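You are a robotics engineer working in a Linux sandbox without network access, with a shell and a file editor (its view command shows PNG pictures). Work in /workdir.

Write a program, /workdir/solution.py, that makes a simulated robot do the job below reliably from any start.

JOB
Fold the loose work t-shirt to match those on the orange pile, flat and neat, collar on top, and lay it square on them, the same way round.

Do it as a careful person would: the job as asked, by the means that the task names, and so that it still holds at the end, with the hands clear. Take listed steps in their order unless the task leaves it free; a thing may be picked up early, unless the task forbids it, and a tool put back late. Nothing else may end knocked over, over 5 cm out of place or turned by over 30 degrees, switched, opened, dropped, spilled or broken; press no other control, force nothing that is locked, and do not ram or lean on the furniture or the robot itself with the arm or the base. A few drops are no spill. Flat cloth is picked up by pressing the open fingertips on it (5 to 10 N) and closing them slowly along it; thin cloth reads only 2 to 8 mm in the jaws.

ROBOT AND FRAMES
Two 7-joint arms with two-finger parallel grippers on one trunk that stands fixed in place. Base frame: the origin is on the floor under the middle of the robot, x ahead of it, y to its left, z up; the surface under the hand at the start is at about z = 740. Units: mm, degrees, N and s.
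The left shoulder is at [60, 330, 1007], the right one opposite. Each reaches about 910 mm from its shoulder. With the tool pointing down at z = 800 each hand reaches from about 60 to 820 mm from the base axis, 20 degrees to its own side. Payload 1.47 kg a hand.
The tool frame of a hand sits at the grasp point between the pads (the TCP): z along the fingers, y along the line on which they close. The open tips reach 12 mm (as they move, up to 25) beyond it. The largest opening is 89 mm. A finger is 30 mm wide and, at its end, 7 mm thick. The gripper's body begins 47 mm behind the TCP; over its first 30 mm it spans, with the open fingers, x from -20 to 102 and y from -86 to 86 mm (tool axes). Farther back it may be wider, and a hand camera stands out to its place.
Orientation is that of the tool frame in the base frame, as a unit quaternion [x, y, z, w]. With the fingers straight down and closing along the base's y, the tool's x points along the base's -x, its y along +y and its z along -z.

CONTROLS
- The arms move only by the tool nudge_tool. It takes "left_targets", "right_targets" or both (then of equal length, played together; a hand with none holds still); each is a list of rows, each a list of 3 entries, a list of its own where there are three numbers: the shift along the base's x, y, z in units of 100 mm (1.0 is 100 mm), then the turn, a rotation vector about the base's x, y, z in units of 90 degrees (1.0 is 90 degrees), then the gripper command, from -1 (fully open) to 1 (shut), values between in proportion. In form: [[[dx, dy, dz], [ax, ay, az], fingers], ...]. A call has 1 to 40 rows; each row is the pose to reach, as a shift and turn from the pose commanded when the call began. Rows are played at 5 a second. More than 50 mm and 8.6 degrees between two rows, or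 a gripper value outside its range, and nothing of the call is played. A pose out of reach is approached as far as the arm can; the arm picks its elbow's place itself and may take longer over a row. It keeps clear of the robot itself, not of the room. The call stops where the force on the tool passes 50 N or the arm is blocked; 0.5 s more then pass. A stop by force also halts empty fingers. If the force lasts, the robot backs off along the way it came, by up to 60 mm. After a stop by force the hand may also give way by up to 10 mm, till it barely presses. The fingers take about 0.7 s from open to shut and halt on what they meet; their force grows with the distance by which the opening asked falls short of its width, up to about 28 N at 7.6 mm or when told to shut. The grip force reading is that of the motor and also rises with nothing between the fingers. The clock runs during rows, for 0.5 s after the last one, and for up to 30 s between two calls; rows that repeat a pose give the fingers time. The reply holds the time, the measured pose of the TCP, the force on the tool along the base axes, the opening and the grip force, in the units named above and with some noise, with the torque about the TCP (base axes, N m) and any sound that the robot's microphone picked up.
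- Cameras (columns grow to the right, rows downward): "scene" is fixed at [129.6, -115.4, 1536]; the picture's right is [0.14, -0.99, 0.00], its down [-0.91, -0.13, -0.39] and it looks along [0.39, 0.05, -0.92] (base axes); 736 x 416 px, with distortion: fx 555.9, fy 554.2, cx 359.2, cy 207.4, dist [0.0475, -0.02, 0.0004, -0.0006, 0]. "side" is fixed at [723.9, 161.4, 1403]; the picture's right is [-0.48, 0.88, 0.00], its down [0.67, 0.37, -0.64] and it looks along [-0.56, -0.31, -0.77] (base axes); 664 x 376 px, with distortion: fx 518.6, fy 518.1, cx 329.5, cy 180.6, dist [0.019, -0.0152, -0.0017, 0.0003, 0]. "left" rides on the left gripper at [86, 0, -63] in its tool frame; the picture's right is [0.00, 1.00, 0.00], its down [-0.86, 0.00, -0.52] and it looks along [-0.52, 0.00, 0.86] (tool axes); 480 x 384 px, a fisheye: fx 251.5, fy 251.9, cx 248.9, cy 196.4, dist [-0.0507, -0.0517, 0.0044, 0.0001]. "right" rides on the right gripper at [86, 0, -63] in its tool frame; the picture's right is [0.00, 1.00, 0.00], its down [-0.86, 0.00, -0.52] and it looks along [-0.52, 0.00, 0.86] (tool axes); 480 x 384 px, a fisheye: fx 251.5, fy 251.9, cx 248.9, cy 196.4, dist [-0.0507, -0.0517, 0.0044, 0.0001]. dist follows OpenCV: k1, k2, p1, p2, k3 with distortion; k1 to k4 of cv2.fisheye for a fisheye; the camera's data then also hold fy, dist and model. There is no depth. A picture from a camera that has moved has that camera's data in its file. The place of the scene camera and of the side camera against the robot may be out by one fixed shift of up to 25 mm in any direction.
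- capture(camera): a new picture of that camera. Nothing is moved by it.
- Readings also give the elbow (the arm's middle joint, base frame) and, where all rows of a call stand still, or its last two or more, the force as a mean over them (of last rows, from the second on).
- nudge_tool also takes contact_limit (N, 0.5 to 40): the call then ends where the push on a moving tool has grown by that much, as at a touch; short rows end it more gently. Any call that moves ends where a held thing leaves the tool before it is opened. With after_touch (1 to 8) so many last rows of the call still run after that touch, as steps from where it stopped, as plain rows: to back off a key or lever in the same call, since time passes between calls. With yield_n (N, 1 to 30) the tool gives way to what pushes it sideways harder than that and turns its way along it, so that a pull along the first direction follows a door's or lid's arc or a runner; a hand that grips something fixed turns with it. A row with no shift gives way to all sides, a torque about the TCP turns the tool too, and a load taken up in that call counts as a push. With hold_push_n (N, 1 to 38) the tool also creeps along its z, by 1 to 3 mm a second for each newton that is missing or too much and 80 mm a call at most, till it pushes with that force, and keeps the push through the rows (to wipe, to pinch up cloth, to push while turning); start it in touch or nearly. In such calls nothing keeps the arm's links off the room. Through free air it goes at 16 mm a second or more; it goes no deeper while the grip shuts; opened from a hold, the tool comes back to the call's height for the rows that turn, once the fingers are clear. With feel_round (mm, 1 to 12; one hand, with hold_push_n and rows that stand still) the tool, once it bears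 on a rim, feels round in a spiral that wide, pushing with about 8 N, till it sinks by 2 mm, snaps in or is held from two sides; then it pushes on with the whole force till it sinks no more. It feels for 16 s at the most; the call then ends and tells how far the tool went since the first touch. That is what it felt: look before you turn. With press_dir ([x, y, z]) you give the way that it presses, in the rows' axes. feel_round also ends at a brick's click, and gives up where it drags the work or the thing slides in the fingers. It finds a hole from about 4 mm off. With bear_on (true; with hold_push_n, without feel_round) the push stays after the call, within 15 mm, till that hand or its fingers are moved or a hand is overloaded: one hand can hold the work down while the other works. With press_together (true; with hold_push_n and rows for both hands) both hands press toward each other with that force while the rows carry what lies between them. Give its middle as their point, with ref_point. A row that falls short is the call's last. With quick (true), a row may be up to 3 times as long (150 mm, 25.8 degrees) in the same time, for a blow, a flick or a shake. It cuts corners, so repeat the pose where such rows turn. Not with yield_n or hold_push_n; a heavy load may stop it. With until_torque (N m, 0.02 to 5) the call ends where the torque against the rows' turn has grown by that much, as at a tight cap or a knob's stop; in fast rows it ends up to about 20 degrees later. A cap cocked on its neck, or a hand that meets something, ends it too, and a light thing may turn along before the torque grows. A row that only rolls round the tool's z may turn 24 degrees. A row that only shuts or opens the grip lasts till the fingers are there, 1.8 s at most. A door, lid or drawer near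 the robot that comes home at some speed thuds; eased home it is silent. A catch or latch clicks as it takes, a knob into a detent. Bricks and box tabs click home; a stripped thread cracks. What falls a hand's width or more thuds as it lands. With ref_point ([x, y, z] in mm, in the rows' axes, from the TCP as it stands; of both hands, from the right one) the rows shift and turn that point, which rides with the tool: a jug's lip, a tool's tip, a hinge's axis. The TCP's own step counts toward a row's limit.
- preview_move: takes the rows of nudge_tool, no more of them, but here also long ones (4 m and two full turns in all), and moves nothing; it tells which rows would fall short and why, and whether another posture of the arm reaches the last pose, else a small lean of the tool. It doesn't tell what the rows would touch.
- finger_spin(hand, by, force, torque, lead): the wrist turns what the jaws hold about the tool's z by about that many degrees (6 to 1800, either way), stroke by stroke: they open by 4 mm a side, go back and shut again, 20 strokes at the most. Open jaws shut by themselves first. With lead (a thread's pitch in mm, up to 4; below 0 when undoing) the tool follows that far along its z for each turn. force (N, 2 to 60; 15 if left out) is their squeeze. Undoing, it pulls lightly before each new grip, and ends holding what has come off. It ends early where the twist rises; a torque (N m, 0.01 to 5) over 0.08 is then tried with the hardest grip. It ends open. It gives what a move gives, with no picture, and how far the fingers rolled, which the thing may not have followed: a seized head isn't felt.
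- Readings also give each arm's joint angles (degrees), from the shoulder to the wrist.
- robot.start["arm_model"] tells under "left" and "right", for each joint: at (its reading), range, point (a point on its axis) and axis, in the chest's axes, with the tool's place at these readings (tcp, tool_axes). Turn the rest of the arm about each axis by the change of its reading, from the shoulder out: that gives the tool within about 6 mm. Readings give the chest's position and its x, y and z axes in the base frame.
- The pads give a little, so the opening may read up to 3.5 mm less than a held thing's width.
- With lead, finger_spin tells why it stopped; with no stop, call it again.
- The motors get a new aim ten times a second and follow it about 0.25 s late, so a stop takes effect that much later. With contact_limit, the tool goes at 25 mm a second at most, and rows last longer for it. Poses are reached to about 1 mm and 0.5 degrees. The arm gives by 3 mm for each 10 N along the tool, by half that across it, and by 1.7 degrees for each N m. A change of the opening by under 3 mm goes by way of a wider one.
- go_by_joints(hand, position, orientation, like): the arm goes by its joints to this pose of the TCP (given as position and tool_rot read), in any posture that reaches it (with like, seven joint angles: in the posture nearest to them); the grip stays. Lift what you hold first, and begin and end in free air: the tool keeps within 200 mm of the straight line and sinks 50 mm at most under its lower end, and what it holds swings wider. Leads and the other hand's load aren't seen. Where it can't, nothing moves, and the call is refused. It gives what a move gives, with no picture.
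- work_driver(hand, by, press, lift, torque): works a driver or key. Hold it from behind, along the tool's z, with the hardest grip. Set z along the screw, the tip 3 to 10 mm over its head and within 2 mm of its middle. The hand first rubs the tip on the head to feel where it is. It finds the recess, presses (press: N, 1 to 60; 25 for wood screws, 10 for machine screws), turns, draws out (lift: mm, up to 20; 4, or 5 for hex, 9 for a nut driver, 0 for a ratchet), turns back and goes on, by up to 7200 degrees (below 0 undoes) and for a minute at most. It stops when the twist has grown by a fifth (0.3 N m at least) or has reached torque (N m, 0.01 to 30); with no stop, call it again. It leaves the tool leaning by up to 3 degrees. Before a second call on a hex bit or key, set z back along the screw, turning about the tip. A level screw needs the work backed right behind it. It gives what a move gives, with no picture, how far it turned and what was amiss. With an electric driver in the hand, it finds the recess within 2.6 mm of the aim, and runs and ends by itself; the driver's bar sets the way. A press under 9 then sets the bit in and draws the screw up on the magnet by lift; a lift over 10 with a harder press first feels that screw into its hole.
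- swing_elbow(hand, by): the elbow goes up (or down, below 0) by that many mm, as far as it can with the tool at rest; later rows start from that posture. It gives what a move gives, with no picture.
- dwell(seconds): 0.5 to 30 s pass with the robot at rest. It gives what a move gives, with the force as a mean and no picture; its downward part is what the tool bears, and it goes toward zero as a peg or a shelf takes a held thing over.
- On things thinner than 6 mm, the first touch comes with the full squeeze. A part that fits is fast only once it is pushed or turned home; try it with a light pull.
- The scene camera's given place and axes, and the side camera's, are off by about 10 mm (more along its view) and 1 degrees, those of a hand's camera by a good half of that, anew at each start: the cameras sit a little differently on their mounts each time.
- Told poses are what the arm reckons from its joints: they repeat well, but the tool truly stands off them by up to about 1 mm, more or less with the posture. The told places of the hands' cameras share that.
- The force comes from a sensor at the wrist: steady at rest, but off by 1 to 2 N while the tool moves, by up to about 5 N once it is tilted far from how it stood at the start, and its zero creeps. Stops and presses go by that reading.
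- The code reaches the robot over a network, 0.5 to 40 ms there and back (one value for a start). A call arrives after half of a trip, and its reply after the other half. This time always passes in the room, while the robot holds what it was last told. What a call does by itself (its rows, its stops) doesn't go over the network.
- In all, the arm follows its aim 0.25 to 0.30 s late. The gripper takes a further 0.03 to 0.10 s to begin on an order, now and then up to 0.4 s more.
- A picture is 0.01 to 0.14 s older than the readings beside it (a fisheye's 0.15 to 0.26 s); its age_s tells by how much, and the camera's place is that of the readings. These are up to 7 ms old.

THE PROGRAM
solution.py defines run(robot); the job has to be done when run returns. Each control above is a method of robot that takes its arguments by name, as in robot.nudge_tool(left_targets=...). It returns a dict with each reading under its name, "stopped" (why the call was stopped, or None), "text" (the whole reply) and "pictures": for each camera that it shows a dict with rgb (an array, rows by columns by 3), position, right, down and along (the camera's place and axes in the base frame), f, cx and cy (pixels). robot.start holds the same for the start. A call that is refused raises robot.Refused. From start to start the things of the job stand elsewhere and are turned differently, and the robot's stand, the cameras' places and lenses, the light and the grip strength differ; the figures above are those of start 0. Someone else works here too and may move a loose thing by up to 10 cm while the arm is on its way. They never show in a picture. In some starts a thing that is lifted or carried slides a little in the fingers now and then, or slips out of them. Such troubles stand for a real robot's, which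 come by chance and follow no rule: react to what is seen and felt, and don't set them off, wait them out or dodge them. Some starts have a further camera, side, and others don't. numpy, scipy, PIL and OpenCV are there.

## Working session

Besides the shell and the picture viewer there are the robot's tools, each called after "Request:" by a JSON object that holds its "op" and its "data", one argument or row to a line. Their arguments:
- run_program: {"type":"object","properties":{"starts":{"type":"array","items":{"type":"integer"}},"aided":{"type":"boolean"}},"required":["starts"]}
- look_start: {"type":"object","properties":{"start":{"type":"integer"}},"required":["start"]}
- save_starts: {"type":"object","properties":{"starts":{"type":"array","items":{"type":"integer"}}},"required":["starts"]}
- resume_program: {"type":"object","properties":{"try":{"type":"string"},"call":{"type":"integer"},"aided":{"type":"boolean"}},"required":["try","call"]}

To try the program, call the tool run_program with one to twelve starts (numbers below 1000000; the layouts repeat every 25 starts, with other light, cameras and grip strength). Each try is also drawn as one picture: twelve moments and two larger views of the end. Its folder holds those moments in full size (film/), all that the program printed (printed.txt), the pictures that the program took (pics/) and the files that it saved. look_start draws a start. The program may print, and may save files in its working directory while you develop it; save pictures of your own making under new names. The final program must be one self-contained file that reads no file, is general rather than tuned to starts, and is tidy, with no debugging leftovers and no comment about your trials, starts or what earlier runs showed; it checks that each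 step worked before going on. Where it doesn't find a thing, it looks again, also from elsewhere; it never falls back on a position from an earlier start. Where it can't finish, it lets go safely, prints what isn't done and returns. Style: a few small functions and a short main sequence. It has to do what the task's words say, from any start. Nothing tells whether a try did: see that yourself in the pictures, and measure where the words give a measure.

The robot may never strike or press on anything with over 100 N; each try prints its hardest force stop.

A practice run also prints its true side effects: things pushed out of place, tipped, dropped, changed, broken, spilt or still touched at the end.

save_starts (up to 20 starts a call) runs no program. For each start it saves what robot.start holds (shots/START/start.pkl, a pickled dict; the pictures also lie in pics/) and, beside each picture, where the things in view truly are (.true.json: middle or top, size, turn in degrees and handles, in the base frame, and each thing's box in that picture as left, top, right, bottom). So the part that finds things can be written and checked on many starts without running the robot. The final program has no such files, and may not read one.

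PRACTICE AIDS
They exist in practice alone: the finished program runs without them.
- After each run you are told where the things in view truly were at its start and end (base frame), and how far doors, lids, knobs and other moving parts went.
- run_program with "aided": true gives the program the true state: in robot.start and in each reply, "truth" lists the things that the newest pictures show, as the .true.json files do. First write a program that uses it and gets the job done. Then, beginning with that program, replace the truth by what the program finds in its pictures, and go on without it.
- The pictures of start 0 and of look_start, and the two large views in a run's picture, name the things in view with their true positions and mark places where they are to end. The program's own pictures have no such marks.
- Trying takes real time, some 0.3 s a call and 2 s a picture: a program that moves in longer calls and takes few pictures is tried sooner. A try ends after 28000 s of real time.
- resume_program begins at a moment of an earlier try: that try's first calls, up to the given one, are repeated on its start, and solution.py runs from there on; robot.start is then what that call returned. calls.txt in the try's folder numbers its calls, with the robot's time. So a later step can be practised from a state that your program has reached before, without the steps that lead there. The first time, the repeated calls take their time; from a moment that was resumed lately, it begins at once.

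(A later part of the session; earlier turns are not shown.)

View /workdir/runs/029_start123/film.png

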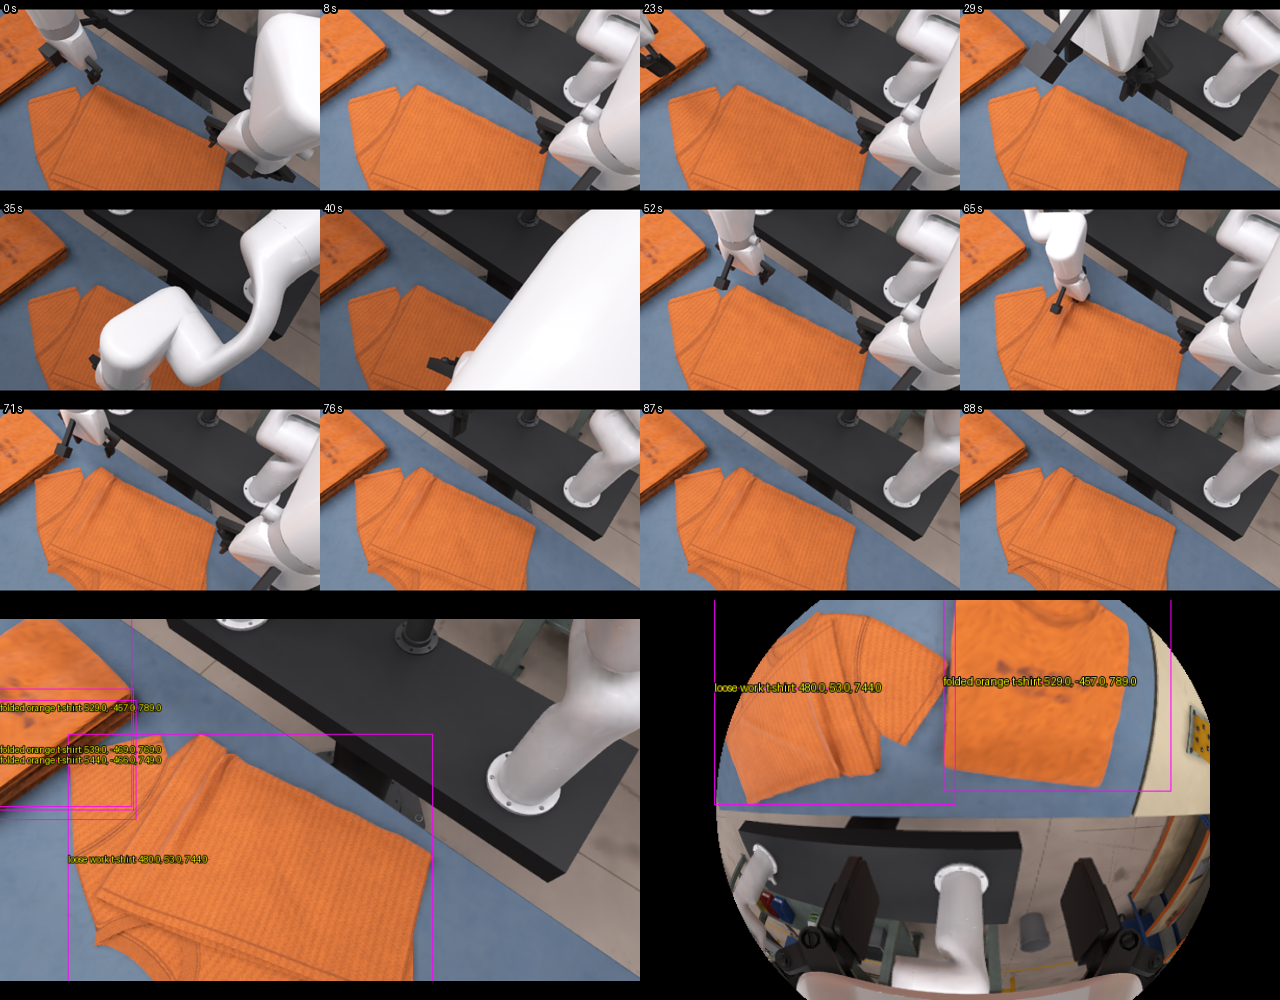

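```bash
cd /workdir; ls; cat dev/final.py
```

```text
__pycache__
dev
pics
runs
shots
solution.py
start0
"""Fold the loose t-shirt like those on the pile and lay it square on them.

The shirt is hung by its hem and one shoulder and laid on its front, which folds that side in.
The other side is folded in, then the hem up to the collar. The pile is slid within reach of
both hands, the packet is laid on it collar up, and the pile is slid back to its place.

Lengths are in mm and angles in degrees, in the base frame.
"""
import re
from typing import NamedTuple

import cv2
import numpy as np
from numpy.linalg import norm
from scipy.interpolate import interp1d
from scipy.ndimage import gaussian_filter1d
from scipy.optimize import least_squares
from scipy.spatial import cKDTree
from scipy.spatial.transform import Rotation as Rot

HANDS = ("left", "right")
SIDE = {"left": 1, "right": -1}
SHOULDER = {hand: np.array([60, 330 * SIDE[hand], 1007]) for hand in HANDS}
DOWN = Rot.from_quat([0, 1, 0, 0])
TIP, OPEN_TIP = 25, 12  # how far shut and open fingertips reach beyond the TCP
LENS = (86, 0, -63)  # the hand camera's place in the tool frame
OPEN, EMPTY = 89, 1.2  # the widest opening, and what shut jaws read at most with nothing in them
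TABLE = 741
FLAT = TABLE + 3  # the level of cloth that lies flat
SHIRT_LENGTH, SHIRT_WIDTH, SLEEVE_SPAN = 677, 494, 750
TRIES = 4

CELL = 2.0  # of a plan view, whose cells lie at GRID
GRID = np.stack(np.meshgrid(np.arange(1000, 100, -CELL), np.arange(700, -900, -CELL), indexing="ij"), -1)
FINGER_ROW = 235  # a hand camera shows the fingers below this row


class Trouble(Exception):
    """The job cannot go on."""


class Missed(Trouble):
    """A step went wrong in a way that allows another try."""


# ---------------------------------------------------------------- geometry

def along(angle):
    return np.array([np.cos(np.radians(angle)), np.sin(np.radians(angle))])


def heading_of(vector):
    return np.degrees(np.arctan2(vector[1], vector[0]))


class Frame(NamedTuple):
    """A place and heading on the table, with the size of what lies there."""
    origin: np.ndarray
    heading: float
    length: float = 0
    width: float = 0

    def way(self, ahead, left=0):
        return ahead * along(self.heading) + left * along(self.heading + 90)

    def at(self, ahead, left=0):
        return self.origin + self.way(ahead, left)

    def local(self, points):
        """How far ahead and how far to the left the points lie."""
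        return np.array([along(self.heading), along(self.heading + 90)]) @ (points - self.origin).T


def pose(xy, z, yaw, lean=(0, 0), gap=0):
    """The place of the shut fingertips, the hand's yaw, the fingers' lean toward x and y, and their gap."""
    return np.array([*xy[:2], z, yaw, *lean, gap], float)


def shifted(p, rise=0, xy=(0, 0), gap=None):
    return pose(p[:2] + xy, p[2] + rise, p[3], p[4:6], p[6] if gap is None else gap)


def tilt(lean):
    return Rot.from_rotvec([lean[1], -lean[0], 0], degrees=True)


def tool_frame(p):
    rotation = tilt(p[4:6]) * Rot.from_euler("z", p[3], degrees=True) * DOWN
    return p[:3] - rotation.apply([0, 0, TIP]), rotation


def stretch(hand, p):
    """How far the pose takes the wrist from the shoulder; the arm is straight at about 650."""
    tcp, rotation = tool_frame(p)
    axis = rotation.apply([0, 0, 1])
    wrist = tcp - 247 * axis - SHOULDER[hand]
    return np.hypot(wrist @ axis, norm(np.cross(wrist, axis)) - 76)


def reachable(hand, p, most=625, way=None):
    """The pose with its fingers leaning outward (along way, if given) as far as the arm's reach asks."""
    outward = along(heading_of(p[:2] - SHOULDER[hand][:2]))
    way = outward if way is None else way * np.sign(way @ outward)
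    leaning = [p + np.r_[0, 0, 0, 0, angle * way, 0] for angle in range(80)]
    return min(leaning, key=lambda q: max(most, stretch(hand, q)))


def spaced(stops, step, ease):
    """Rows through the stops (poses by hand), at most step apart and slower for ease rows at each end."""
    ways = np.array([[stop[hand] for hand in stops[0]] for stop in stops])
    change = np.diff(ways, axis=0)
    turn = abs(change[..., 3]) + norm(change[..., 4:6], axis=2)
    cost = [norm(change[..., :3], axis=2) / step, turn / (22 if step > 50 else 7.5), abs(change[..., 6]) / 15]
    marks = np.r_[0, np.cumsum(np.max(cost, axis=(0, 2)) + 1e-6)]
    count = np.arange(1, np.ceil(marks[-1]) + ease + 1)
    done = np.cumsum(np.minimum(ease + 1, np.minimum(count, count[::-1])))
    times = done / done[-1] * marks[-1]
    rows = interp1d(marks, ways, axis=0)(times)
    rows[..., 6] = ways[np.searchsorted(marks, times), :, 6]
    return [dict(zip(stops[0], row)) for row in rows]


# ---------------------------------------------------------------- arms

class Arms:
    """Both arms, moved by poses, and their cameras."""

    def __init__(self, robot):
        self.robot = robot
        self.mount = {hand: np.zeros(6) for hand in HANDS}
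        self.read(robot.start, {hand: pose((0, 0), 0, 0, gap=OPEN) for hand in HANDS})
        self.trail = [self.at]

    def tool(self, hand):
        return np.array(self.reply[hand + "_position"]), Rot.from_quat(self.reply[hand + "_tool_rot"])

    def width(self, hand):
        return self.reply[hand + "_gripper_width"]

    def read(self, reply, asked):
        """Take the hands' poses from a reply; the poses asked for give the gap and the yaw's whole turns."""
        self.reply, self.at = reply, {}
        for hand, p in asked.items():
            tcp, rotation = self.tool(hand)
            axis = rotation.apply([0, 0, 1])
            lean = along(heading_of(axis)) * np.degrees(np.arctan2(norm(axis[:2]), -axis[2]))
            yaw = heading_of((tilt(lean).inv() * rotation).apply([-1, 0, 0]))
            tip = tcp + TIP * axis
            self.at[hand] = pose(tip, tip[2], p[3] + (yaw - p[3] + 180) % 360 - 180, lean, p[6])

    def swing(self, hand, p):
        """Go through free air by the joints, into a posture with the elbow up."""
        p = shifted(reachable(hand, p), gap=self.at[hand][6])
        tcp, rotation = tool_frame(p)
        turn = -SIDE[hand] * heading_of(p[:2] - SHOULDER[hand][:2])
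        like = [turn, -10, 0, 105, 0, 85, SIDE[hand] * p[3] - 180 + turn]
        reply = self.robot.go_by_joints(hand=hand, position=tcp.tolist(), orientation=rotation.as_quat().tolist(), like=like)
        self.read(reply, {**self.at, hand: p})
        self.trail = [self.at]
        if reply["stopped"]:
            raise Missed(reply["stopped"])

    def park(self, hand):
        p = pose((440, 350 * SIDE[hand]), 1070, 180 * SIDE[hand])
        if norm(p[:4] - self.at[hand][:4]) > 10:
            self.swing(hand, p)

    def target(self, hand, p):
        (tcp, rotation), (now, turned) = tool_frame(p), self.tool(hand)
        turn = (rotation * turned.inv()).as_rotvec(degrees=True)
        return [((tcp - now) / 100).tolist(), (turn / 90).tolist(), float(1 - 2 * p[6] / OPEN)]

    def play(self, rows, **options):
        """Play rows (poses by hand) in one call; returns those that are still to be played."""
        targets = {hand + "_targets": [self.target(hand, row[hand]) for row in rows[:40]] for hand in rows[0]}
        reply = self.robot.nudge_tool(**targets, **options)
        halt = re.search(r"row (\d+)", reply["stopped"] or "")
        played = int(halt[1]) - 1 if halt else 40
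        self.trail += [{**self.at, **row} for row in rows[:played]]
        self.read(reply, self.trail[-1])
        return rows[played:]

    def move(self, *stops, step=35, ease=0, holding=False):
        """Take the hands together through the stops; after a halt, go on more slowly."""
        halts = 0
        while stops:
            start = {hand: self.at[hand] for hand in stops[0]}
            stops = self.play(spaced([start, *stops], step, ease), quick=step > 50)
            if holding and any(self.at[hand][6] == 0 and self.width(hand) < EMPTY for hand in HANDS):
                raise Missed("the cloth slipped out of the fingers")
            if self.reply["stopped"]:
                halts, step = halts + 1, min(step / 2, 20)
                if halts > 2:
                    raise Trouble(self.reply["stopped"])

    def feel(self, hand, p, force):
        """Move slowly toward the pose; returns whether the hand touched something on the way."""
        self.play(spaced([{hand: self.at[hand]}, {hand: p}], 4.5, 0), contact_limit=force)
        return bool(self.reply["stopped"])

    def let_go(self, gap, draw=(0, 0)):
        """Open the shut hands a little, drawing them off the cloth, and lift them clear."""
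        held = {hand: p for hand, p in self.at.items() if p[6] == 0}
        self.play([{hand: shifted(p, 0, np.multiply(draw, k), gap) for hand, p in held.items()} for k in (0.3, 1)])
        self.move({hand: reachable(hand, shifted(p, 70, draw, gap), 635) for hand, p in held.items()}, step=20)
        self.move({hand: reachable(hand, shifted(p, 200, (30, 0), OPEN)) for hand, p in held.items()}, step=110)
        self.trail = [self.at]

    def go_back(self):
        """Retrace the moves since the hands were last free, which puts down what they hold."""
        self.move(*self.trail[::-1])
        self.trail = [self.at]

    def picture(self, hand):
        self.read(self.robot.dwell(seconds=0.5), self.at)
        return self.robot.capture(camera=hand)["pictures"][hand]


# ---------------------------------------------------------------- seeing

def camera(picture, mount):
    """The camera's place and axes, put right by the shift and turn of its mount."""
    axes = np.array([picture[key] for key in ("right", "down", "along")])
    return picture["position"] + mount[:3] @ axes, Rot.from_rotvec(mount[3:] @ axes, degrees=True).apply(axes)


class View:
    """A hand camera's picture as seen from above on a level, and the outlines of the orange things in it."""

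    def __init__(self, picture, mount, level):
        self.picture, self.level = picture, level
        eye, axes = camera(picture, mount)
        x, y, depth = np.moveaxis((np.insert(GRID, 2, level, axis=2) - eye) @ axes.T, 2, 0)
        angle = np.arctan2(np.hypot(x, y), depth)
        scale = angle * np.polyval([*picture["dist"][3::-1], 1], angle ** 2) / (np.hypot(x, y) + 1e-9)
        columns, rows = picture["f"] * x * scale + picture["cx"], picture["fy"] * y * scale + picture["cy"]
        self.seen = (angle < 1.05) & (rows > 1) & (rows < FINGER_ROW) & (columns > 1) & (columns < picture["rgb"].shape[1] - 2)
        self.rgb = cv2.remap(np.ascontiguousarray(picture["rgb"]), np.float32(columns), np.float32(rows), cv2.INTER_LINEAR)
        red, green, blue = np.moveaxis(cv2.GaussianBlur(self.rgb, (3, 3), 0).astype(float), 2, 0)
        self.orange = self.seen & (red - blue > 0.27 * (red + blue) + 8) & (red > 1.25 * green)
        solid = cv2.morphologyEx(np.uint8(self.orange), cv2.MORPH_OPEN, np.ones((3, 3)))
        found = sorted(cv2.findContours(solid, cv2.RETR_EXTERNAL, cv2.CHAIN_APPROX_NONE)[0], key=cv2.contourArea)
        self.outlines = [GRID[c[:, 0, 1], c[:, 0, 0]] for c in found if cv2.contourArea(c) * CELL ** 2 > 20000]

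    def cloth(self, near):
        if not self.outlines:
            raise Missed("no cloth is in view")
        return Cloth(min(self.outlines, key=lambda outline: norm(outline.mean(0) - near[:2])), self)


class Cloth(NamedTuple):
    outline: np.ndarray
    view: View

    def place(self):
        return np.r_[(self.outline.min(0) + self.outline.max(0)) / 2, self.view.level]

    def cells(self):
        corners = np.int32(np.round((GRID[0, 0] - self.outline) / CELL))[:, ::-1]
        return cv2.fillPoly(np.zeros(GRID.shape[:2], np.uint8), [corners.copy()], 1)

    def is_whole(self):
        return self.view.seen[cv2.dilate(self.cells(), np.ones((5, 5))) > 0].all()

    def has_moved(self, view, near):
        """Whether a later view shows it lying otherwise round that point."""
        differs = view.seen & (view.orange != self.cells()) & (norm(GRID - near, axis=2) < 140)
        return cv2.erode(np.uint8(differs), np.ones((9, 9))).sum() * CELL ** 2 > 200


def snap(arms, hand, level):
    return View(arms.picture(hand), arms.mount[hand], level)


def view_from(arms, hand, xy, level, z=1200, yaw=180):
    """The view with the hand's camera over xy and the other hand out of the way."""
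    p = pose((0, 0), z, yaw * SIDE[hand], -13 * along(yaw * SIDE[hand]))
    tcp, rotation = tool_frame(p)
    arms.park("left" if hand == "right" else "right")
    arms.swing(hand, shifted(p, 0, xy - (tcp + rotation.apply(LENS))[:2]))
    return snap(arms, hand, level)


def look(arms, place):
    """The cloth at place (x, y, level), seen whole and from straight above."""
    hand = "left" if place[1] > -150 else "right"
    for aside in ((0, 0), (0, 0), (0, 0), (50, 0), (-50, 0), (0, 200), (0, -200)):
        view = view_from(arms, hand, place[:2] + aside, place[2])
        if view.outlines:
            cloth = view.cloth(place)
            if cloth.is_whole() and norm(cloth.place() - place) < 50:
                return cloth
            place = cloth.place()
    raise Trouble("the cloth cannot be seen whole")


def find_both(arms):
    """Rough views of the loose shirt, which is the largest orange thing, and of the pile."""
    for y in (-280, -450, -100):
        view = view_from(arms, "right", np.array([480, y]), FLAT)
        if len(view.outlines) > 1:
            return Cloth(view.outlines[-1], view), Cloth(view.outlines[-2], view)
    raise Trouble("the shirt and the pile are not both in view")


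def calibrate(arms, hand, place):
    """Find how the hand's camera sits on its mount, such that its views of the flat shirt agree."""
    def misfit(mount):
        shapes = []
        for cloth in cloths:
            (told, told_axes), (eye, axes) = (camera(cloth.view.picture, m) for m in (arms.mount[hand], mount))
            rays = (np.insert(cloth.outline, 2, FLAT, axis=1) - told) @ told_axes.T @ axes
            shapes.append((eye + rays * (FLAT - eye[2]) / rays[:, 2:])[:, :2])
        first, points = shapes[0], np.vstack(shapes[1:])[::6]
        normals = (np.roll(first, 3, 0) - np.roll(first, -3, 0))[:, ::-1] * (1, -1)
        nearest = cKDTree(first).query(points)[1]
        gaps = np.sum((points - first[nearest]) * normals[nearest], axis=1) / (norm(normals[nearest], axis=1) + 1e-9)
        return np.r_[gaps, mount * (0.3, 0.3, 0.2, 3, 3, 3)]

    for _ in range(TRIES):
        cloths = [view_from(arms, hand, place[:2] + (ahead, aside * SIDE[hand]), FLAT, z, yaw).cloth(place)
                  for ahead, aside, z, yaw in ((0, 50, 1200, 180), (0, 250, 1200, 180), (140, 100, 930, 180), (-60, 150, 1130, 20))]
        fit = least_squares(misfit, np.zeros(6), loss="cauchy", f_scale=2, x_scale=(5, 5, 5, 0.5, 0.5, 0.5), max_nfev=30)
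        if np.median(abs(fit.fun)) < 2.5:
            arms.mount[hand] = fit.x
            return
        place = cloths[0].place()
    raise Trouble("the views of the shirt do not agree")
< truncated lines 337-373 >
... farthest(shirt.outline, heading - 75)
        heading = heading_of(left - right) - 90
    frame = Frame((left + right) / 2, heading)
    ahead, aside = frame.local(shirt.outline)
    rise = ahead[abs(aside) < 15].max()
    if abs(norm(left - right) - SLEEVE_SPAN) > 70 or not 90 < rise < 210:
        raise Missed("the shirt does not lie with its sleeves spread and its collar away from the robot")
    return Frame(frame.at(rise), heading)


def hem_of(shirt, neck):
    """The frame in the middle of the hem, which lies turned up on the chest; its seam is the longest dark line."""
    red = np.log(shirt.view.rgb[..., 0] + 1.0)
    inner = cv2.erode(shirt.cells(), np.ones((13, 13))) > 0
    dark, points = (cv2.GaussianBlur(red, (0, 0), 3) - red)[inner], GRID[inner] - neck.origin
    lines = []
    for skew in np.arange(-35, 35, 0.25):
        bins = np.int32(np.round(points @ along(neck.heading + skew))) + 1000
        sums = gaussian_filter1d(np.bincount(bins, dark - dark.mean()), 1.5)
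        lines.append((sums.max(), skew, sums.argmax() - 1000))
    strength, skew, seam = max(lines)
    if strength < 4 * np.median([line[0] for line in lines]):
        raise Missed("the hem cannot be made out")
    crease = (SHIRT_LENGTH - seam - 14) / (1 + np.cos(np.radians(skew)))
    return Frame(neck.at(-crease) + (SHIRT_LENGTH - crease) * along(neck.heading + skew), neck.heading + skew)


def loose_side(shirt):
    """Of a shirt with its near side folded in: that fold, pointing across it, and the far hem corner and sleeve tip."""
    side = side_of(shirt.outline, 180)
    fold = Frame(side.origin, side.heading - 180)
    left = fold.local(shirt.outline)[1]
    return fold, farthest(shirt.outline[left < -100], fold.heading - 60), farthest(shirt.outline[left > 50], fold.heading + 15)


def lies_open(shirt):
    fold, corner, tip = loose_side(shirt)
    length = np.ptp(fold.local(shirt.outline)[1])
    return length > SHIRT_LENGTH - 50 and fold.local(corner)[0] > 0.62 * SHIRT_WIDTH and fold.local(tip)[0] > 0.58 * SLEEVE_SPAN


def measure_pile(arms, place):
    """The pile, seen on the level at which a light touch finds its top."""
    arms.park("left")
    arms.swing("right", pose(place, TABLE + 150, -180))
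    if not arms.feel("right", shifted(arms.at["right"], -150), 3):
        raise Trouble("the top of the pile cannot be felt")
    top = arms.at["right"][2] + TIP - OPEN_TIP
    arms.move({"right": shifted(arms.at["right"], 120)})
    pile = look(arms, np.r_[place[:2], top])
    frame, moments = oblong(pile, 0), cv2.moments(np.float32(pile.outline))
    if frame.length < frame.width or frame.local(np.array([moments["m10"], moments["m01"]]) / moments["m00"])[0] > 0:
        raise Trouble("the collars of the pile do not point away from the robot")
    return pile


# ---------------------------------------------------------------- handling

def pinch(arms, cloth, goals, force, sweep=(0, 0), least=EMPTY):
    """Press the open fingers on the cloth at the goals and shut them slowly, while the hands shift by sweep."""
    arms.move({hand: reachable(hand, shifted(p, 90), 640) for hand, p in goals.items()}, step=45)
    if any(cloth.has_moved(snap(arms, hand, cloth.view.level), p[:2]) for hand, p in goals.items()):
        raise Missed("the cloth has moved")
    arms.move({hand: reachable(hand, shifted(p, 40), 643) for hand, p in goals.items()}, goals, step=25)
    wide = max(p[6] for p in goals.values())
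    rows = [{hand: shifted(p, 0, np.multiply(sweep, 1 - gap / wide), gap) for hand, p in goals.items()}
            for gap in (wide, wide, *np.arange(wide, 7, -5), 0, 0)]
    for _ in range(TRIES):
        rows = rows and arms.play(rows, hold_push_n=force, press_dir=[0, 0, -1])
    if rows or any(arms.width(hand) < least for hand in goals):
        raise Missed("the fingers did not get hold of the cloth")


def abreast(frame, ahead, z, lean=0):
    """Poses for both hands, the frame's width apart, with their fingers shutting along its heading."""
    splay = np.interp(frame.width, (150, 240), (11, 4))
    left = pose(frame.at(ahead, frame.width / 2), z, frame.heading + 270, frame.way(lean, -splay))
    right = pose(frame.at(ahead, -frame.width / 2), z, frame.heading - 90, frame.way(lean, splay))
    round_trunk = along(heading_of(left[:2] - SHOULDER["left"][:2]) - np.interp(left[0], (220, 380), (24, 0)))
    return {"left": reachable("left", left, 628, round_trunk), "right": reachable("right", right, 628)}


def grip_end(arms, cloth, inset, bite, gap, lean, force, sweep, least):
    """Take the right-hand end of an oblong cloth in both hands; returns the frame between them."""
    frame = oblong(cloth, -90)
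    ahead, left = frame.local(cloth.outline)
    over = abreast(Frame(np.array([450, np.clip(frame.at(frame.length / 2)[1], -150, 40)]), -90, 0, 360), 0, TABLE + 200)
    goals = {}
    for hand in HANDS:
        aside = SIDE[hand] * (frame.width / 2 - inset)
        edge = np.median(ahead[(ahead > 0) & (abs(left - aside) < 20)])
        p = pose(frame.at(edge - bite + gap / 2, aside), TABLE + 8, frame.heading + 90 + 180 * SIDE[hand],
                 frame.way(-lean, -SIDE[hand] * (inset - 25) * 0.225), gap)
        goals[hand] = reachable(hand, reachable(hand, p, 642, frame.way(0, 1)), 643)
        arms.swing(hand, over[hand])
    pinch(arms, cloth, goals, force, frame.way(-sweep), least)
    left, right = (arms.at[hand][:2] for hand in HANDS)
    return Frame((left + right) / 2, frame.heading, frame.length, (left - right) @ frame.way(0, 1))


def draw_nearer(arms, shirt, neck, distance):
    """Drag the shirt toward the right arm by its doubled part."""
    grip = pose(neck.at(-338, -150), TABLE + 8, neck.heading - 170, gap=50)
    arms.swing("right", shifted(grip, 150))
    pinch(arms, shirt, {"right": grip}, 5)
    held, by = shifted(arms.at["right"], 10), distance * along(neck.heading - 130)
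    arms.move({"right": held}, {"right": shifted(held, 0, by)}, step=20)
    arms.let_go(30)
    return shirt.place() + (*by, 0)


def turn_over(arms, shirt, pile_edge):
    """Hang the shirt by its hem and right shoulder and lay it on its front, from the far side toward the robot."""
    neck = neck_of(shirt)
    hem = hem_of(shirt, neck)
    arms.park("left")
    beyond = norm(hem.at(0, -122) - SHOULDER["right"][:2]) - 680
    if beyond > 0:
        return draw_nearer(arms, shirt, neck, beyond + 15)

    edge = reachable("right", pose(hem.at(-3, -162), TABLE + 7, hem.heading - 270, hem.way(-6), 36), 635, hem.way(0, 1))
    arms.swing("right", shifted(edge, 150))
    pinch(arms, shirt, {"right": edge}, 2.5)
    held, aloft = arms.at["right"], pose(neck.at(-330, -200), TABLE + 285, neck.heading - 240, neck.way(20))
    way = shifted(held, 40, hem.way(-20)), shifted((held + aloft) / 2, 30), aloft
    arms.move(*({"right": p} for p in way), ease=1, holding=True)
    shoulder = reachable("left", pose(neck.at(-32, -146), TABLE + 3, neck.heading + 180, gap=36), 635, neck.way(1))
    pinch(arms, shirt, {"left": shoulder}, 5)

    y = max(90, pile_edge + 417)

    def across(x, rise, yaw, right_lean, left_lean, span=634):
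        return {"left": pose((x, y + span / 2), TABLE + rise, 270, (left_lean, 0)),
                "right": pose((x, y - span / 2), TABLE + rise, -180 - yaw, right_lean * along(90 - yaw))}

    lifted = {"left": shifted(arms.at["left"], 120, (-20, 0)), "right": shifted(aloft, 10)}
    arms.move(lifted, across(520, 400, 30, 50, 30, 574), across(600, 555, 20, 70, 50), across(830, 555, 42, 75, 70),
              step=40, ease=2, holding=True)
    arms.move(across(820, 510, 42, 75, 68), across(680, 360, 20, 70, 45), across(455, 150, 0, 45, 15),
              across(310, 40, 0, 15, 0), across(285, 15, 0, 8, 0), ease=1)
    arms.let_go(30)
    return np.array([515, y + 10, FLAT])


def fold_side(arms, shirt, width):
    """Fold the far side and its sleeve over, so that the shirt becomes that wide."""
    fold, corner, tip = loose_side(shirt)
    grips = {"left": pose(tip + fold.way(-27, 18), TABLE + 9, fold.heading + 277, gap=40),
             "right": pose(corner + fold.way(-3, 24), TABLE + 9, fold.heading - 90, gap=40)}
    radius = {hand: fold.local(p[:2])[0] - width - 18 for hand, p in grips.items()}
    grips = {hand: p for hand, p in grips.items() if radius[hand] > 15}
    if not grips:
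        raise Trouble("the side of the shirt has not folded straight")
    for hand, p in grips.items():
        arms.swing(hand, shifted(p, 200))
    pinch(arms, shirt, {hand: reachable(hand, p, 642) for hand, p in grips.items()}, 5)

    def on_arc(hand, part):
        p, r = grips[hand], radius[hand]
        xy, rise = p[:2] + fold.way(r * (np.cos(np.pi * part) - 1)), 0.7 * r * np.sin(np.pi * part) + 8 + 14 * part
        return reachable(hand, pose(xy, TABLE + rise, p[3] - (14 * part if hand == "left" else 0)), 635)

    arms.move(*({hand: on_arc(hand, part) for hand in grips} for part in np.linspace(0.1, 1, 10)), step=30, ease=1)
    arms.let_go(36)
    return np.r_[fold.at(width / 2), FLAT + 4]


def fold_up(arms, strip, length):
    """Fold the hem up toward the collar, so that the packet becomes that long."""
    if oblong(strip, -90).length < SHIRT_LENGTH - 70:
        raise Trouble("the hem has not folded up straight")
    grip = grip_end(arms, strip, inset=38, bite=26, gap=42, lean=6, force=6, sweep=21, least=EMPTY)

    def way(*stops):
        return [abreast(grip, ahead, TABLE + rise) for ahead, rise in stops]

    arms.move(*way((0, 60), (10, 160), (20, 240)), step=30, ease=1, holding=True)
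    arms.move(*way((-80, 265), (-200, 290), (-310, 260)), ease=1, holding=True)
    collar = grip.local(snap(arms, "left", strip.view.level).cloth(grip.at(-400)).outline)[0].min()
    end = collar + 2 * length - grip.length + 34
    arms.move(*way((end + 110, 190), (end + 40, 95), (end, 34)), step=30, ease=1)
    arms.let_go(44)
    return np.r_[grip.at(collar + length / 2), FLAT + 11]


def slide(arms, pile, to):
    """Push the pile sideways, at its foot, till it is abreast of that point; returns it as it then lies."""
    for _ in range(TRIES):
        frame = oblong(pile, 0)
        by = frame.local(to)[1]
        if abs(by) < 15:
            return pile
        way = frame.way(0, np.sign(by))
        foot = pose(frame.at(4) - way * (frame.width / 2 + 49), TABLE - 8, frame.heading - 90, 6 * way, OPEN)
        arms.swing("right", shifted(foot, 170))
        arms.move({"right": reachable("right", shifted(foot, 100), 640)})
        travel = 0 if arms.feel("right", foot, 8) else abs(by)
        if travel:
            arms.move({"right": shifted(foot, 0, way * (travel + 30))}, step=14, ease=1)
        clear = shifted(arms.at["right"], 0, -25 * way)
        arms.move({"right": clear}, {"right": reachable("right", shifted(clear, 170))}, step=25)
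        pile = look(arms, pile.place() + (*way * travel, 0))
    raise Trouble("the pile does not slide to where it should")


def within_reach(pile, packet):
    """Where the left hand, too, reaches over the pile's far end, with room left beside the packet."""
    frame = oblong(pile, 0)
    needed = min(range(0, 400, 5), key=lambda by: max(780, norm(frame.at(200, 95 + by) - SHOULDER["left"][:2])))
    room = packet.outline[:, 1].min() - pile.outline[:, 1].max() - 122
    return frame.at(0, min(max(needed, -370 - frame.origin[1]), room))


def lay_on(arms, packet, pile):
    """Hang the packet by its fold, turn it, and lay it on the pile from the collar end toward the robot."""
    goal = oblong(pile, 0)
    if not is_oblong(packet, goal.length, goal.width):
        raise Trouble("the packet has come undone")
    grip = grip_end(arms, packet, inset=52, bite=38, gap=48, lean=9, force=8, sweep=0, least=5.8)
    goal, top, hang = goal._replace(width=grip.width), pile.view.level, grip.length - 15
    arms.move(*(abreast(grip, ahead, TABLE + rise) for ahead, rise in ((0, 70), (-25, 200), (-50, 330), (-50, 445))),
              ease=1, holding=True)

    def carried(part):
        origin = grip.at(-50) + (goal.at(194) - grip.at(-50)) * (part, part ** 2)
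        heading = grip.heading + (goal.heading - grip.heading) * min(1, 1.25 * part)
        z = np.interp(part, (0, 1), (TABLE + 445, top + hang + 25))
        return abreast(Frame(origin, heading, 0, grip.width), 0, z, 35 * part)

    arms.move(*map(carried, np.linspace(0.1, 1, 10)), ease=3, holding=True)
    end = 26 - grip.length / 2
    way = (194, hang - 8, 35), (139, hang - 33, 35), (end + 175, 200, 20), (end + 70, 100, 5), (end + 25, 52, 0), (end, 26, 0)
    arms.move(*(abreast(goal, ahead, top + rise, lean) for ahead, rise, lean in way), step=30, ease=1)
    arms.let_go(32, goal.way(-9))
    return pile.place() + (0, 0, 15)


# ---------------------------------------------------------------- the job

def work(arms, cloth, step, argument, is_done):
    """Do a step and look at the cloth, till it shows the step done; returns it as it then lies."""
    why = "it does not lie as it should"
    for _ in range(TRIES):
        try:
            place = step(arms, cloth, argument)
        except Missed as miss:
            arms.go_back()
            place, why = cloth.place(), miss
        cloth = look(arms, place)
        if is_done(cloth):
            return cloth
    raise Trouble(f"{step.__name__.replace('_', ' ')}: {why}")


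def fold_shirt(arms):
    """Returns the folded shirt and the pile."""
    shirt, pile = find_both(arms)
    for hand in ("right", "left"):
        calibrate(arms, hand, shirt.place())
    shirt = work(arms, look(arms, shirt.place()), turn_over, pile.outline[:, 1].max(), lies_open)
    pile = measure_pile(arms, pile.place())
    size = oblong(pile, 0)
    strip = work(arms, shirt, fold_side, size.width + 6, lambda cloth: is_oblong(cloth, SHIRT_LENGTH + 20, size.width))
    packet = work(arms, strip, fold_up, size.length + 6, lambda cloth: is_oblong(cloth, size.length, size.width))
    return packet, look(arms, pile.place())


def stack(arms, packet, pile):
    """Bring the pile near, lay the packet on it, and put the pile back whatever comes of that."""
    home = oblong(pile, 0).origin
    pile = slide(arms, pile, within_reach(pile, packet))
    frame = oblong(pile, 0)
    try:
        pile = work(arms, packet, lay_on, pile, lambda cloth: norm(frame.local(cloth.place()[:2])) < 80)
    except (Trouble, arms.robot.Refused):
        arms.go_back()
        slide(arms, look(arms, pile.place()), home)
        raise
    overhang = max(abs(frame.local(pile.outline)).max(axis=1) - (frame.length / 2, frame.width / 2))
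    slide(arms, pile, home)
    if overhang > 30:
        raise Trouble(f"the shirt lies on the pile, but stands out by {overhang:.0f} mm")


def run(robot):
    arms = Arms(robot)
    try:
        stack(arms, *fold_shirt(arms))
        print("Done: the shirt lies folded on the pile.")
    except (Trouble, robot.Refused) as why:
        print("Not done:", why)
        arms.go_back()
```

```bash
cd /workdir; cat dev/spy.py; cat dev/ov.py; cat dev/q.sh; cat dev/mont.py; ls runs | tail -20; ls dev
```

```text
# ======== development only
import time as _time, traceback as _tb
_T0, _LOG = _time.time(), []
np.set_printoptions(suppress=True, precision=1, linewidth=200)


def log(*a):
    _LOG.append(" ".join(str(x) for x in a))
    open("log.txt", "w").write("\n".join(_LOG) + "\n")


class Spy:
    def __init__(self, robot):
        self.robot, self.start, self.Refused, self.n, self.last = robot, robot.start, robot.Refused, 0, robot.start

    def __getattr__(self, name):
        def call(**kw):
            self.n += 1
            r = getattr(self.robot, name)(**kw)
            self.last = r
            I = lambda v: [int(round(x)) for x in v]
            where = "/".join(f.name for f in _tb.extract_stack()[:-1] if f.name in globals() and f.name not in ("run", "work", "fold_shirt", "stack", "wrapped", "snap"))
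            if name == "capture":
                log("#%d capture %s %s" % (self.n, kw["camera"], where))
                for t in r.get("truth") or []:
                    log("TRUTH", where, {k: v for k, v in t.items() if k in ("name", "centre", "yaw", "corners", "own_corners", "neck", "top_z")})
            elif name != "dwell":
                short = [x for x in r["text"].split("\n") if "out of reach" in x or "short" in x]
                log("#%d %s %s t=%.1f wall=%.0f" % (self.n, name[:5], where, r["clock"], _time.time() - _T0), "STOP " + r["stopped"] if r["stopped"] else "", "SHORT %s" % short if short else "",
                    *[f"| {h[0]} p={I(r[h+'_position'])} F={r[h+'_contact_force']} w={r[h+'_gripper_width']} g={r[h+'_finger_force']} q={I(r[h+'_joint angles'])}" for h in HANDS])
            return r
        return call


def _show(x):
    if isinstance(x, Cloth):
        try:
            return "cloth at %s %s" % (x.place(), _show(oblong(x, 0 if x.place()[1] < -150 else -90)))
        except Exception as e:
            return "cloth at %s (%r)" % (x.place(), e)
    if isinstance(x, Frame):
        return "frame %s" % np.round([*x.origin, x.heading, x.length, x.width], 1).tolist()
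    if isinstance(x, tuple):
        return [_show(y) for y in x]
    return x


def _watch(name):
    inner = globals()[name]
    def wrapped(*a, **kw):
        try:
            out = inner(*a, **kw)
        except Exception as e:
            log("RAISED", name, repr(e))
            raise
        log("GOT", name, a[0].mount[a[1]] if name == "calibrate" else _show(out))
        return out
    wrapped.__name__ = name
    globals()[name] = wrapped


for _n in "calibrate look neck_of hem_of loose_side measure_pile grip_end pinch slide within_reach turn_over fold_side fold_up lay_on".split():
    _watch(_n)
_run = run


def run(robot):
    try:
        _run(Spy(robot))
    except Exception:
        log(_tb.format_exc())
        print("crashed")
import sys,glob; sys.path.insert(0,'dev')
from lib0 import *
import json
def load(f):
    p=json.load(open(f[:-4]+'.json')); p={k:(np.array(v) if isinstance(v,list) else v) for k,v in p.items()}
    p['rgb']=cv2.imread(f)[:,:,::-1].copy(); return p
def grid(im,res,xr,yr):
    im=im.copy()
    for x in range(100,1000,100):
        r=int((xr[1]-x)/res); cv2.line(im,(0,r),(8,r),(255,255,0),1); cv2.putText(im,str(x),(10,r+4),0,0.35,(255,255,0),1)
    for y in range(-800,800,100):
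        c=int((yr[1]-y)/res); cv2.line(im,(c,0),(c,8),(255,255,0),1); cv2.putText(im,str(y),(c-12,20),0,0.35,(255,255,0),1)
    for x in range(100,1000,100):
        for y in range(-800,800,100):
            cv2.circle(im,(int((yr[1]-y)/res),int((xr[1]-x)/res)),1,(255,255,255),-1)
    return im
if __name__=='__main__':
    # ov.py run cols res z x0 x1 y0 y1 sel...   (sel: cam:index)
    run=sys.argv[1]; cols=int(sys.argv[2]); res=float(sys.argv[3]); z=float(sys.argv[4]); xr=tuple(map(int,sys.argv[5:7])); yr=tuple(map(int,sys.argv[7:9]))
    runs=sorted(glob.glob(f'runs/{int(run):03d}_*') if run.isdigit() else glob.glob('runs/'+run)); ims=[]
    for r in runs:
        for sel in sys.argv[9:]:
            cam,i=sel.split(':'); fs=sorted(glob.glob(f'{r}/pics/*_{cam}.png'))
            try: f=fs[int(i)]
            except IndexError: continue
            im=grid(ortho(load(f),z,res,xr,yr),res,xr,yr); cv2.putText(im,r[14:]+' '+f.split('/')[-1][:-4],(30,im.shape[0]-8),0,0.5,(255,255,255),1); ims.append(im)
    while len(ims)%cols: ims.append(ims[0]*0)
    cv2.imwrite('dev/m.png',np.vstack([np.hstack(ims[i:i+cols]) for i in range(0,len(ims),cols)])[:,:,::-1])
# q.sh RUN pattern
grep -H "$2" runs/$1_*/log.txt | sed 's/F=\[[^]]*\] w=[0-9.]* g=[0-9.]* //g; s/runs.[0-9]*_start//; s/.log.txt//; s/wall=[0-9]* *//' | cut -c1-260
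import sys,glob,cv2,numpy as np,os
# mont.py run cols width pattern...
run,cols,w=sys.argv[1],int(sys.argv[2]),int(sys.argv[3])
runs=sorted(glob.glob(f'runs/{int(run):03d}_*') if run.isdigit() else glob.glob('runs/'+run))
fs=[]
for run in runs:
  for p in sys.argv[4:]: fs+=sorted(glob.glob(f'{run}/{p}.png'))
ims=[]
for f in fs:
    im=cv2.imread(f); im=cv2.resize(im,(w,int(im.shape[0]*w/im.shape[1])),interpolation=cv2.INTER_AREA)
    cv2.putText(im,(f.split('/')[1][9:]+' ' if len(runs)>1 else '')+os.path.basename(f)[:-4],(4,16),0,0.55,(0,255,255),2); ims.append(im)
rows=[]
for i in range(0,len(ims),cols):
    r=ims[i:i+cols]; h=max(x.shape[0] for x in r)
    r=[np.pad(x,((0,h-x.shape[0]),(0,0),(0,0))) for x in r]; r=np.hstack(r)
    rows.append(np.pad(r,((0,0),(0,cols*w-r.shape[1]),(0,0))))
cv2.imwrite('dev/m.png',np.vstack(rows))
027_start112
027_start116
027_start122
027_start123
028_start100
028_start101
028_start102
028_start103
028_start104
028_start105
028_start106
028_start111
028_start112
028_start116
028_start122
028_start123
029_start100
029_start101
029_start122
029_start123
cal.pkl
e10.py
e11.py
e12.py
e13.py
e3.py
e4.py
e5.py
e6.py
e7.py
e8.py
e9.py
final.py
kin.py
lay.py
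lib0.py
lib1.py
lib2.py
m.png
m1.png
mont.py
o.png
o1.py
o2.png
ov.py
piles.json
pk.py
q.sh
rel.py
see.py
sheet.py
sheet_right.png
sheet_scene.png
spy.py
t1.py
t2.py
t3.py
t4.py
t5.py
tab.py
```

```bash
cd /workdir; sed -n 330,385p dev/final.py; ls runs/029_start100 runs/029_start100/film runs/029_start100/pics; cat dev/rel.py; cat dev/pk.py
```

```text
def farthest(points, heading):
    return points[np.argmax(points @ along(heading))]


def side_of(outline, facing):
    """The straight side of an outline that faces roughly that way, as a frame that points out of it."""
    for _ in range(5):
        frame = Frame(outline.mean(0), facing)
        ahead, left = frame.local(outline)
        keep = (ahead > ahead.max() / 2) & (left > left.min() + 55) & (left < left.max() - 55)
        slope, offset = np.polyfit(left[keep], ahead[keep], 1)
        facing -= np.degrees(np.arctan(slope))
    return Frame(frame.at(offset), facing)


def oblong(cloth, toward):
    """The frame in the middle of an oblong cloth whose long sides run roughly toward that heading."""
    left, right = side_of(cloth.outline, toward + 90), side_of(cloth.outline, toward - 90)
    frame = Frame((left.origin + right.origin) / 2, (left.heading + right.heading) / 2)
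    ahead = frame.local(cloth.outline)[0]
    middle = frame.at((ahead.min() + ahead.max()) / 2)
    return Frame(middle, frame.heading, np.ptp(ahead) + CELL, norm(left.origin - right.origin) + CELL)


def is_oblong(cloth, length, width):
    """Whether the cloth lies across the table as an oblong of about that size, with nothing sticking out."""
    frame = oblong(cloth, -90)
    return abs(frame.length - length) < 60 and frame.width > width - 50 and np.ptp(frame.local(cloth.outline)[1]) < width + 55


def neck_of(shirt):
    """The frame at the neck of a shirt with both sleeves spread, pointing out of the collar."""
    heading = 0
    for _ in range(2):
        left, right = farthest(shirt.outline, heading + 75), farthest(shirt.outline, heading - 75)
        heading = heading_of(left - right) - 90
    frame = Frame((left + right) / 2, heading)
    ahead, aside = frame.local(shirt.outline)
    rise = ahead[abs(aside) < 15].max()
    if abs(norm(left - right) - SLEEVE_SPAN) > 70 or not 90 < rise < 210:
        raise Missed("the shirt does not lie with its sleeves spread and its collar away from the robot")
    return Frame(frame.at(rise), heading)


def hem_of(shirt, neck):
    """The frame in the middle of the hem, which lies turned up on the chest; its seam is the longest dark line."""
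    red = np.log(shirt.view.rgb[..., 0] + 1.0)
    inner = cv2.erode(shirt.cells(), np.ones((13, 13))) > 0
    dark, points = (cv2.GaussianBlur(red, (0, 0), 3) - red)[inner], GRID[inner] - neck.origin
    lines = []
    for skew in np.arange(-35, 35, 0.25):
        bins = np.int32(np.round(points @ along(neck.heading + skew))) + 1000
        sums = gaussian_filter1d(np.bincount(bins, dark - dark.mean()), 1.5)
        lines.append((sums.max(), skew, sums.argmax() - 1000))
    strength, skew, seam = max(lines)
runs/029_start100:
calls.txt
film
film.png
log.txt
pics
printed.txt
solution.py

runs/029_start100/film:
00_0s.png
01_22s.png
02_38s.png
03_50s.png
04_81s.png
05_100s.png
06_121s.png
07_147s.png
08_176s.png
09_202s.png
10_243s.png
11_274s.png

runs/029_start100/pics:
000_left.json
000_left.png
000_right.json
000_right.png
000_scene.json
000_scene.png
000_side.json
000_side.png
005_right.json
005_right.png
008_right.json
008_right.png
012_right.json
012_right.png
015_right.json
015_right.png
019_right.json
019_right.png
024_left.json
024_left.png
027_left.json
027_left.png
031_left.json
031_left.png
035_left.json
035_left.png
039_left.json
039_left.png
045_right.json
045_right.png
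053_left.json
053_left.png
068_left.json
068_left.png
077_right.json
077_right.png
083_left.json
083_left.png
086_right.json
086_right.png
098_left.json
098_left.png
104_left.json
104_left.png
106_right.json
106_right.png
113_left.json
113_left.png
123_left.json
123_left.png
127_right.json
127_right.png
137_right.json
137_right.png
142_left.json
142_left.png
144_right.json
144_right.png
158_right.json
158_right.png
168_right.json
168_right.png
import sys,glob,re,ast,numpy as np
run=sys.argv[1]; tags=sys.argv[2:]
for d in sorted(glob.glob(f'runs/{int(run):03d}_*'),key=lambda d:int(d.split('start')[1])):
    L=open(d+'/log.txt').read().split('\n')
    print(d[5:],*[l for l in L if l.startswith('layout')])
    p=None
    for l in L:
        if l.startswith('TRUTH') and 'folded' in l:
            q=ast.literal_eval(l[l.index('{'):])
            if q['centre'][2]>780: p=q
    for tag in tags:
        ps=[ast.literal_eval(l[l.index('{'):]) for l in L if l.startswith('TRUTH '+tag) and 'folded' in l]
        ps=[q for q in ps if q['centre'][2]>780]
        if not ps: ps=[ast.literal_eval(l[l.index('{'):]) for l in L if l.startswith('TRUTH near') and 'folded' in l]
        if not ps: continue
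        p=max(ps,key=lambda x:x['centre'][2]); P=np.array(p['centre'][:2]); a=np.radians(p['yaw']+90); f=np.array([np.cos(a),np.sin(a)]); lft=np.array([-f[1],f[0]])
        F=lambda c:'(%4d %4d %3d)'%((c[:2]-P)@f,(c[:2]-P)@lft,c[2]-799)
        for l in L:
            if l.startswith('TRUTH '+tag) and 'loose' in l:
                t=ast.literal_eval(l[l.index('{'):])
                print('  %-8s neck'%tag,F(np.array(t['neck'])),'own',*[F(np.array(c)) for c in t['own_corners']],'| corners',*[F(np.array(c)) for c in t['corners']],'top',t['top_z']-799)
# pk.py RUN tag : truth of the loose shirt in its own frame (s from collar tips line toward the fold, l lateral)
import sys,glob,ast,numpy as np
run=sys.argv[1]
for d in sorted(glob.glob(f'runs/{int(run):03d}_*'),key=lambda d:int(d.split('start')[1])):
    L=open(d+'/log.txt').read().split('\n')
    print(d[5:],*[l for l in L if l.startswith('layout')])
    for tag in sys.argv[2:]:
        seen=[np.mean(ast.literal_eval(l[l.index('['):]),0) for l in L if l.startswith(tag+' seen')]
        ts=[ast.literal_eval(l[l.index('{'):]) for l in L if l.startswith('TRUTH '+tag) and 'loose' in l]
        for S,t in zip(seen,ts):
            a=np.radians(S[2]); f=np.array([np.cos(a),np.sin(a)]); lf=np.array([-f[1],f[0]]); o=S[:2]+f*S[3]/2
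            F=lambda c:'(%4d %4d %2d)'%(-(np.array(c[:2])-o)@f,(np.array(c[:2])-o)@lf,c[2]-741)
            print('  %-7s'%tag,np.round(S,1).tolist(),'neck',F(t['neck']),'own',*map(F,t['own_corners']),'top',t['top_z']-741)
```

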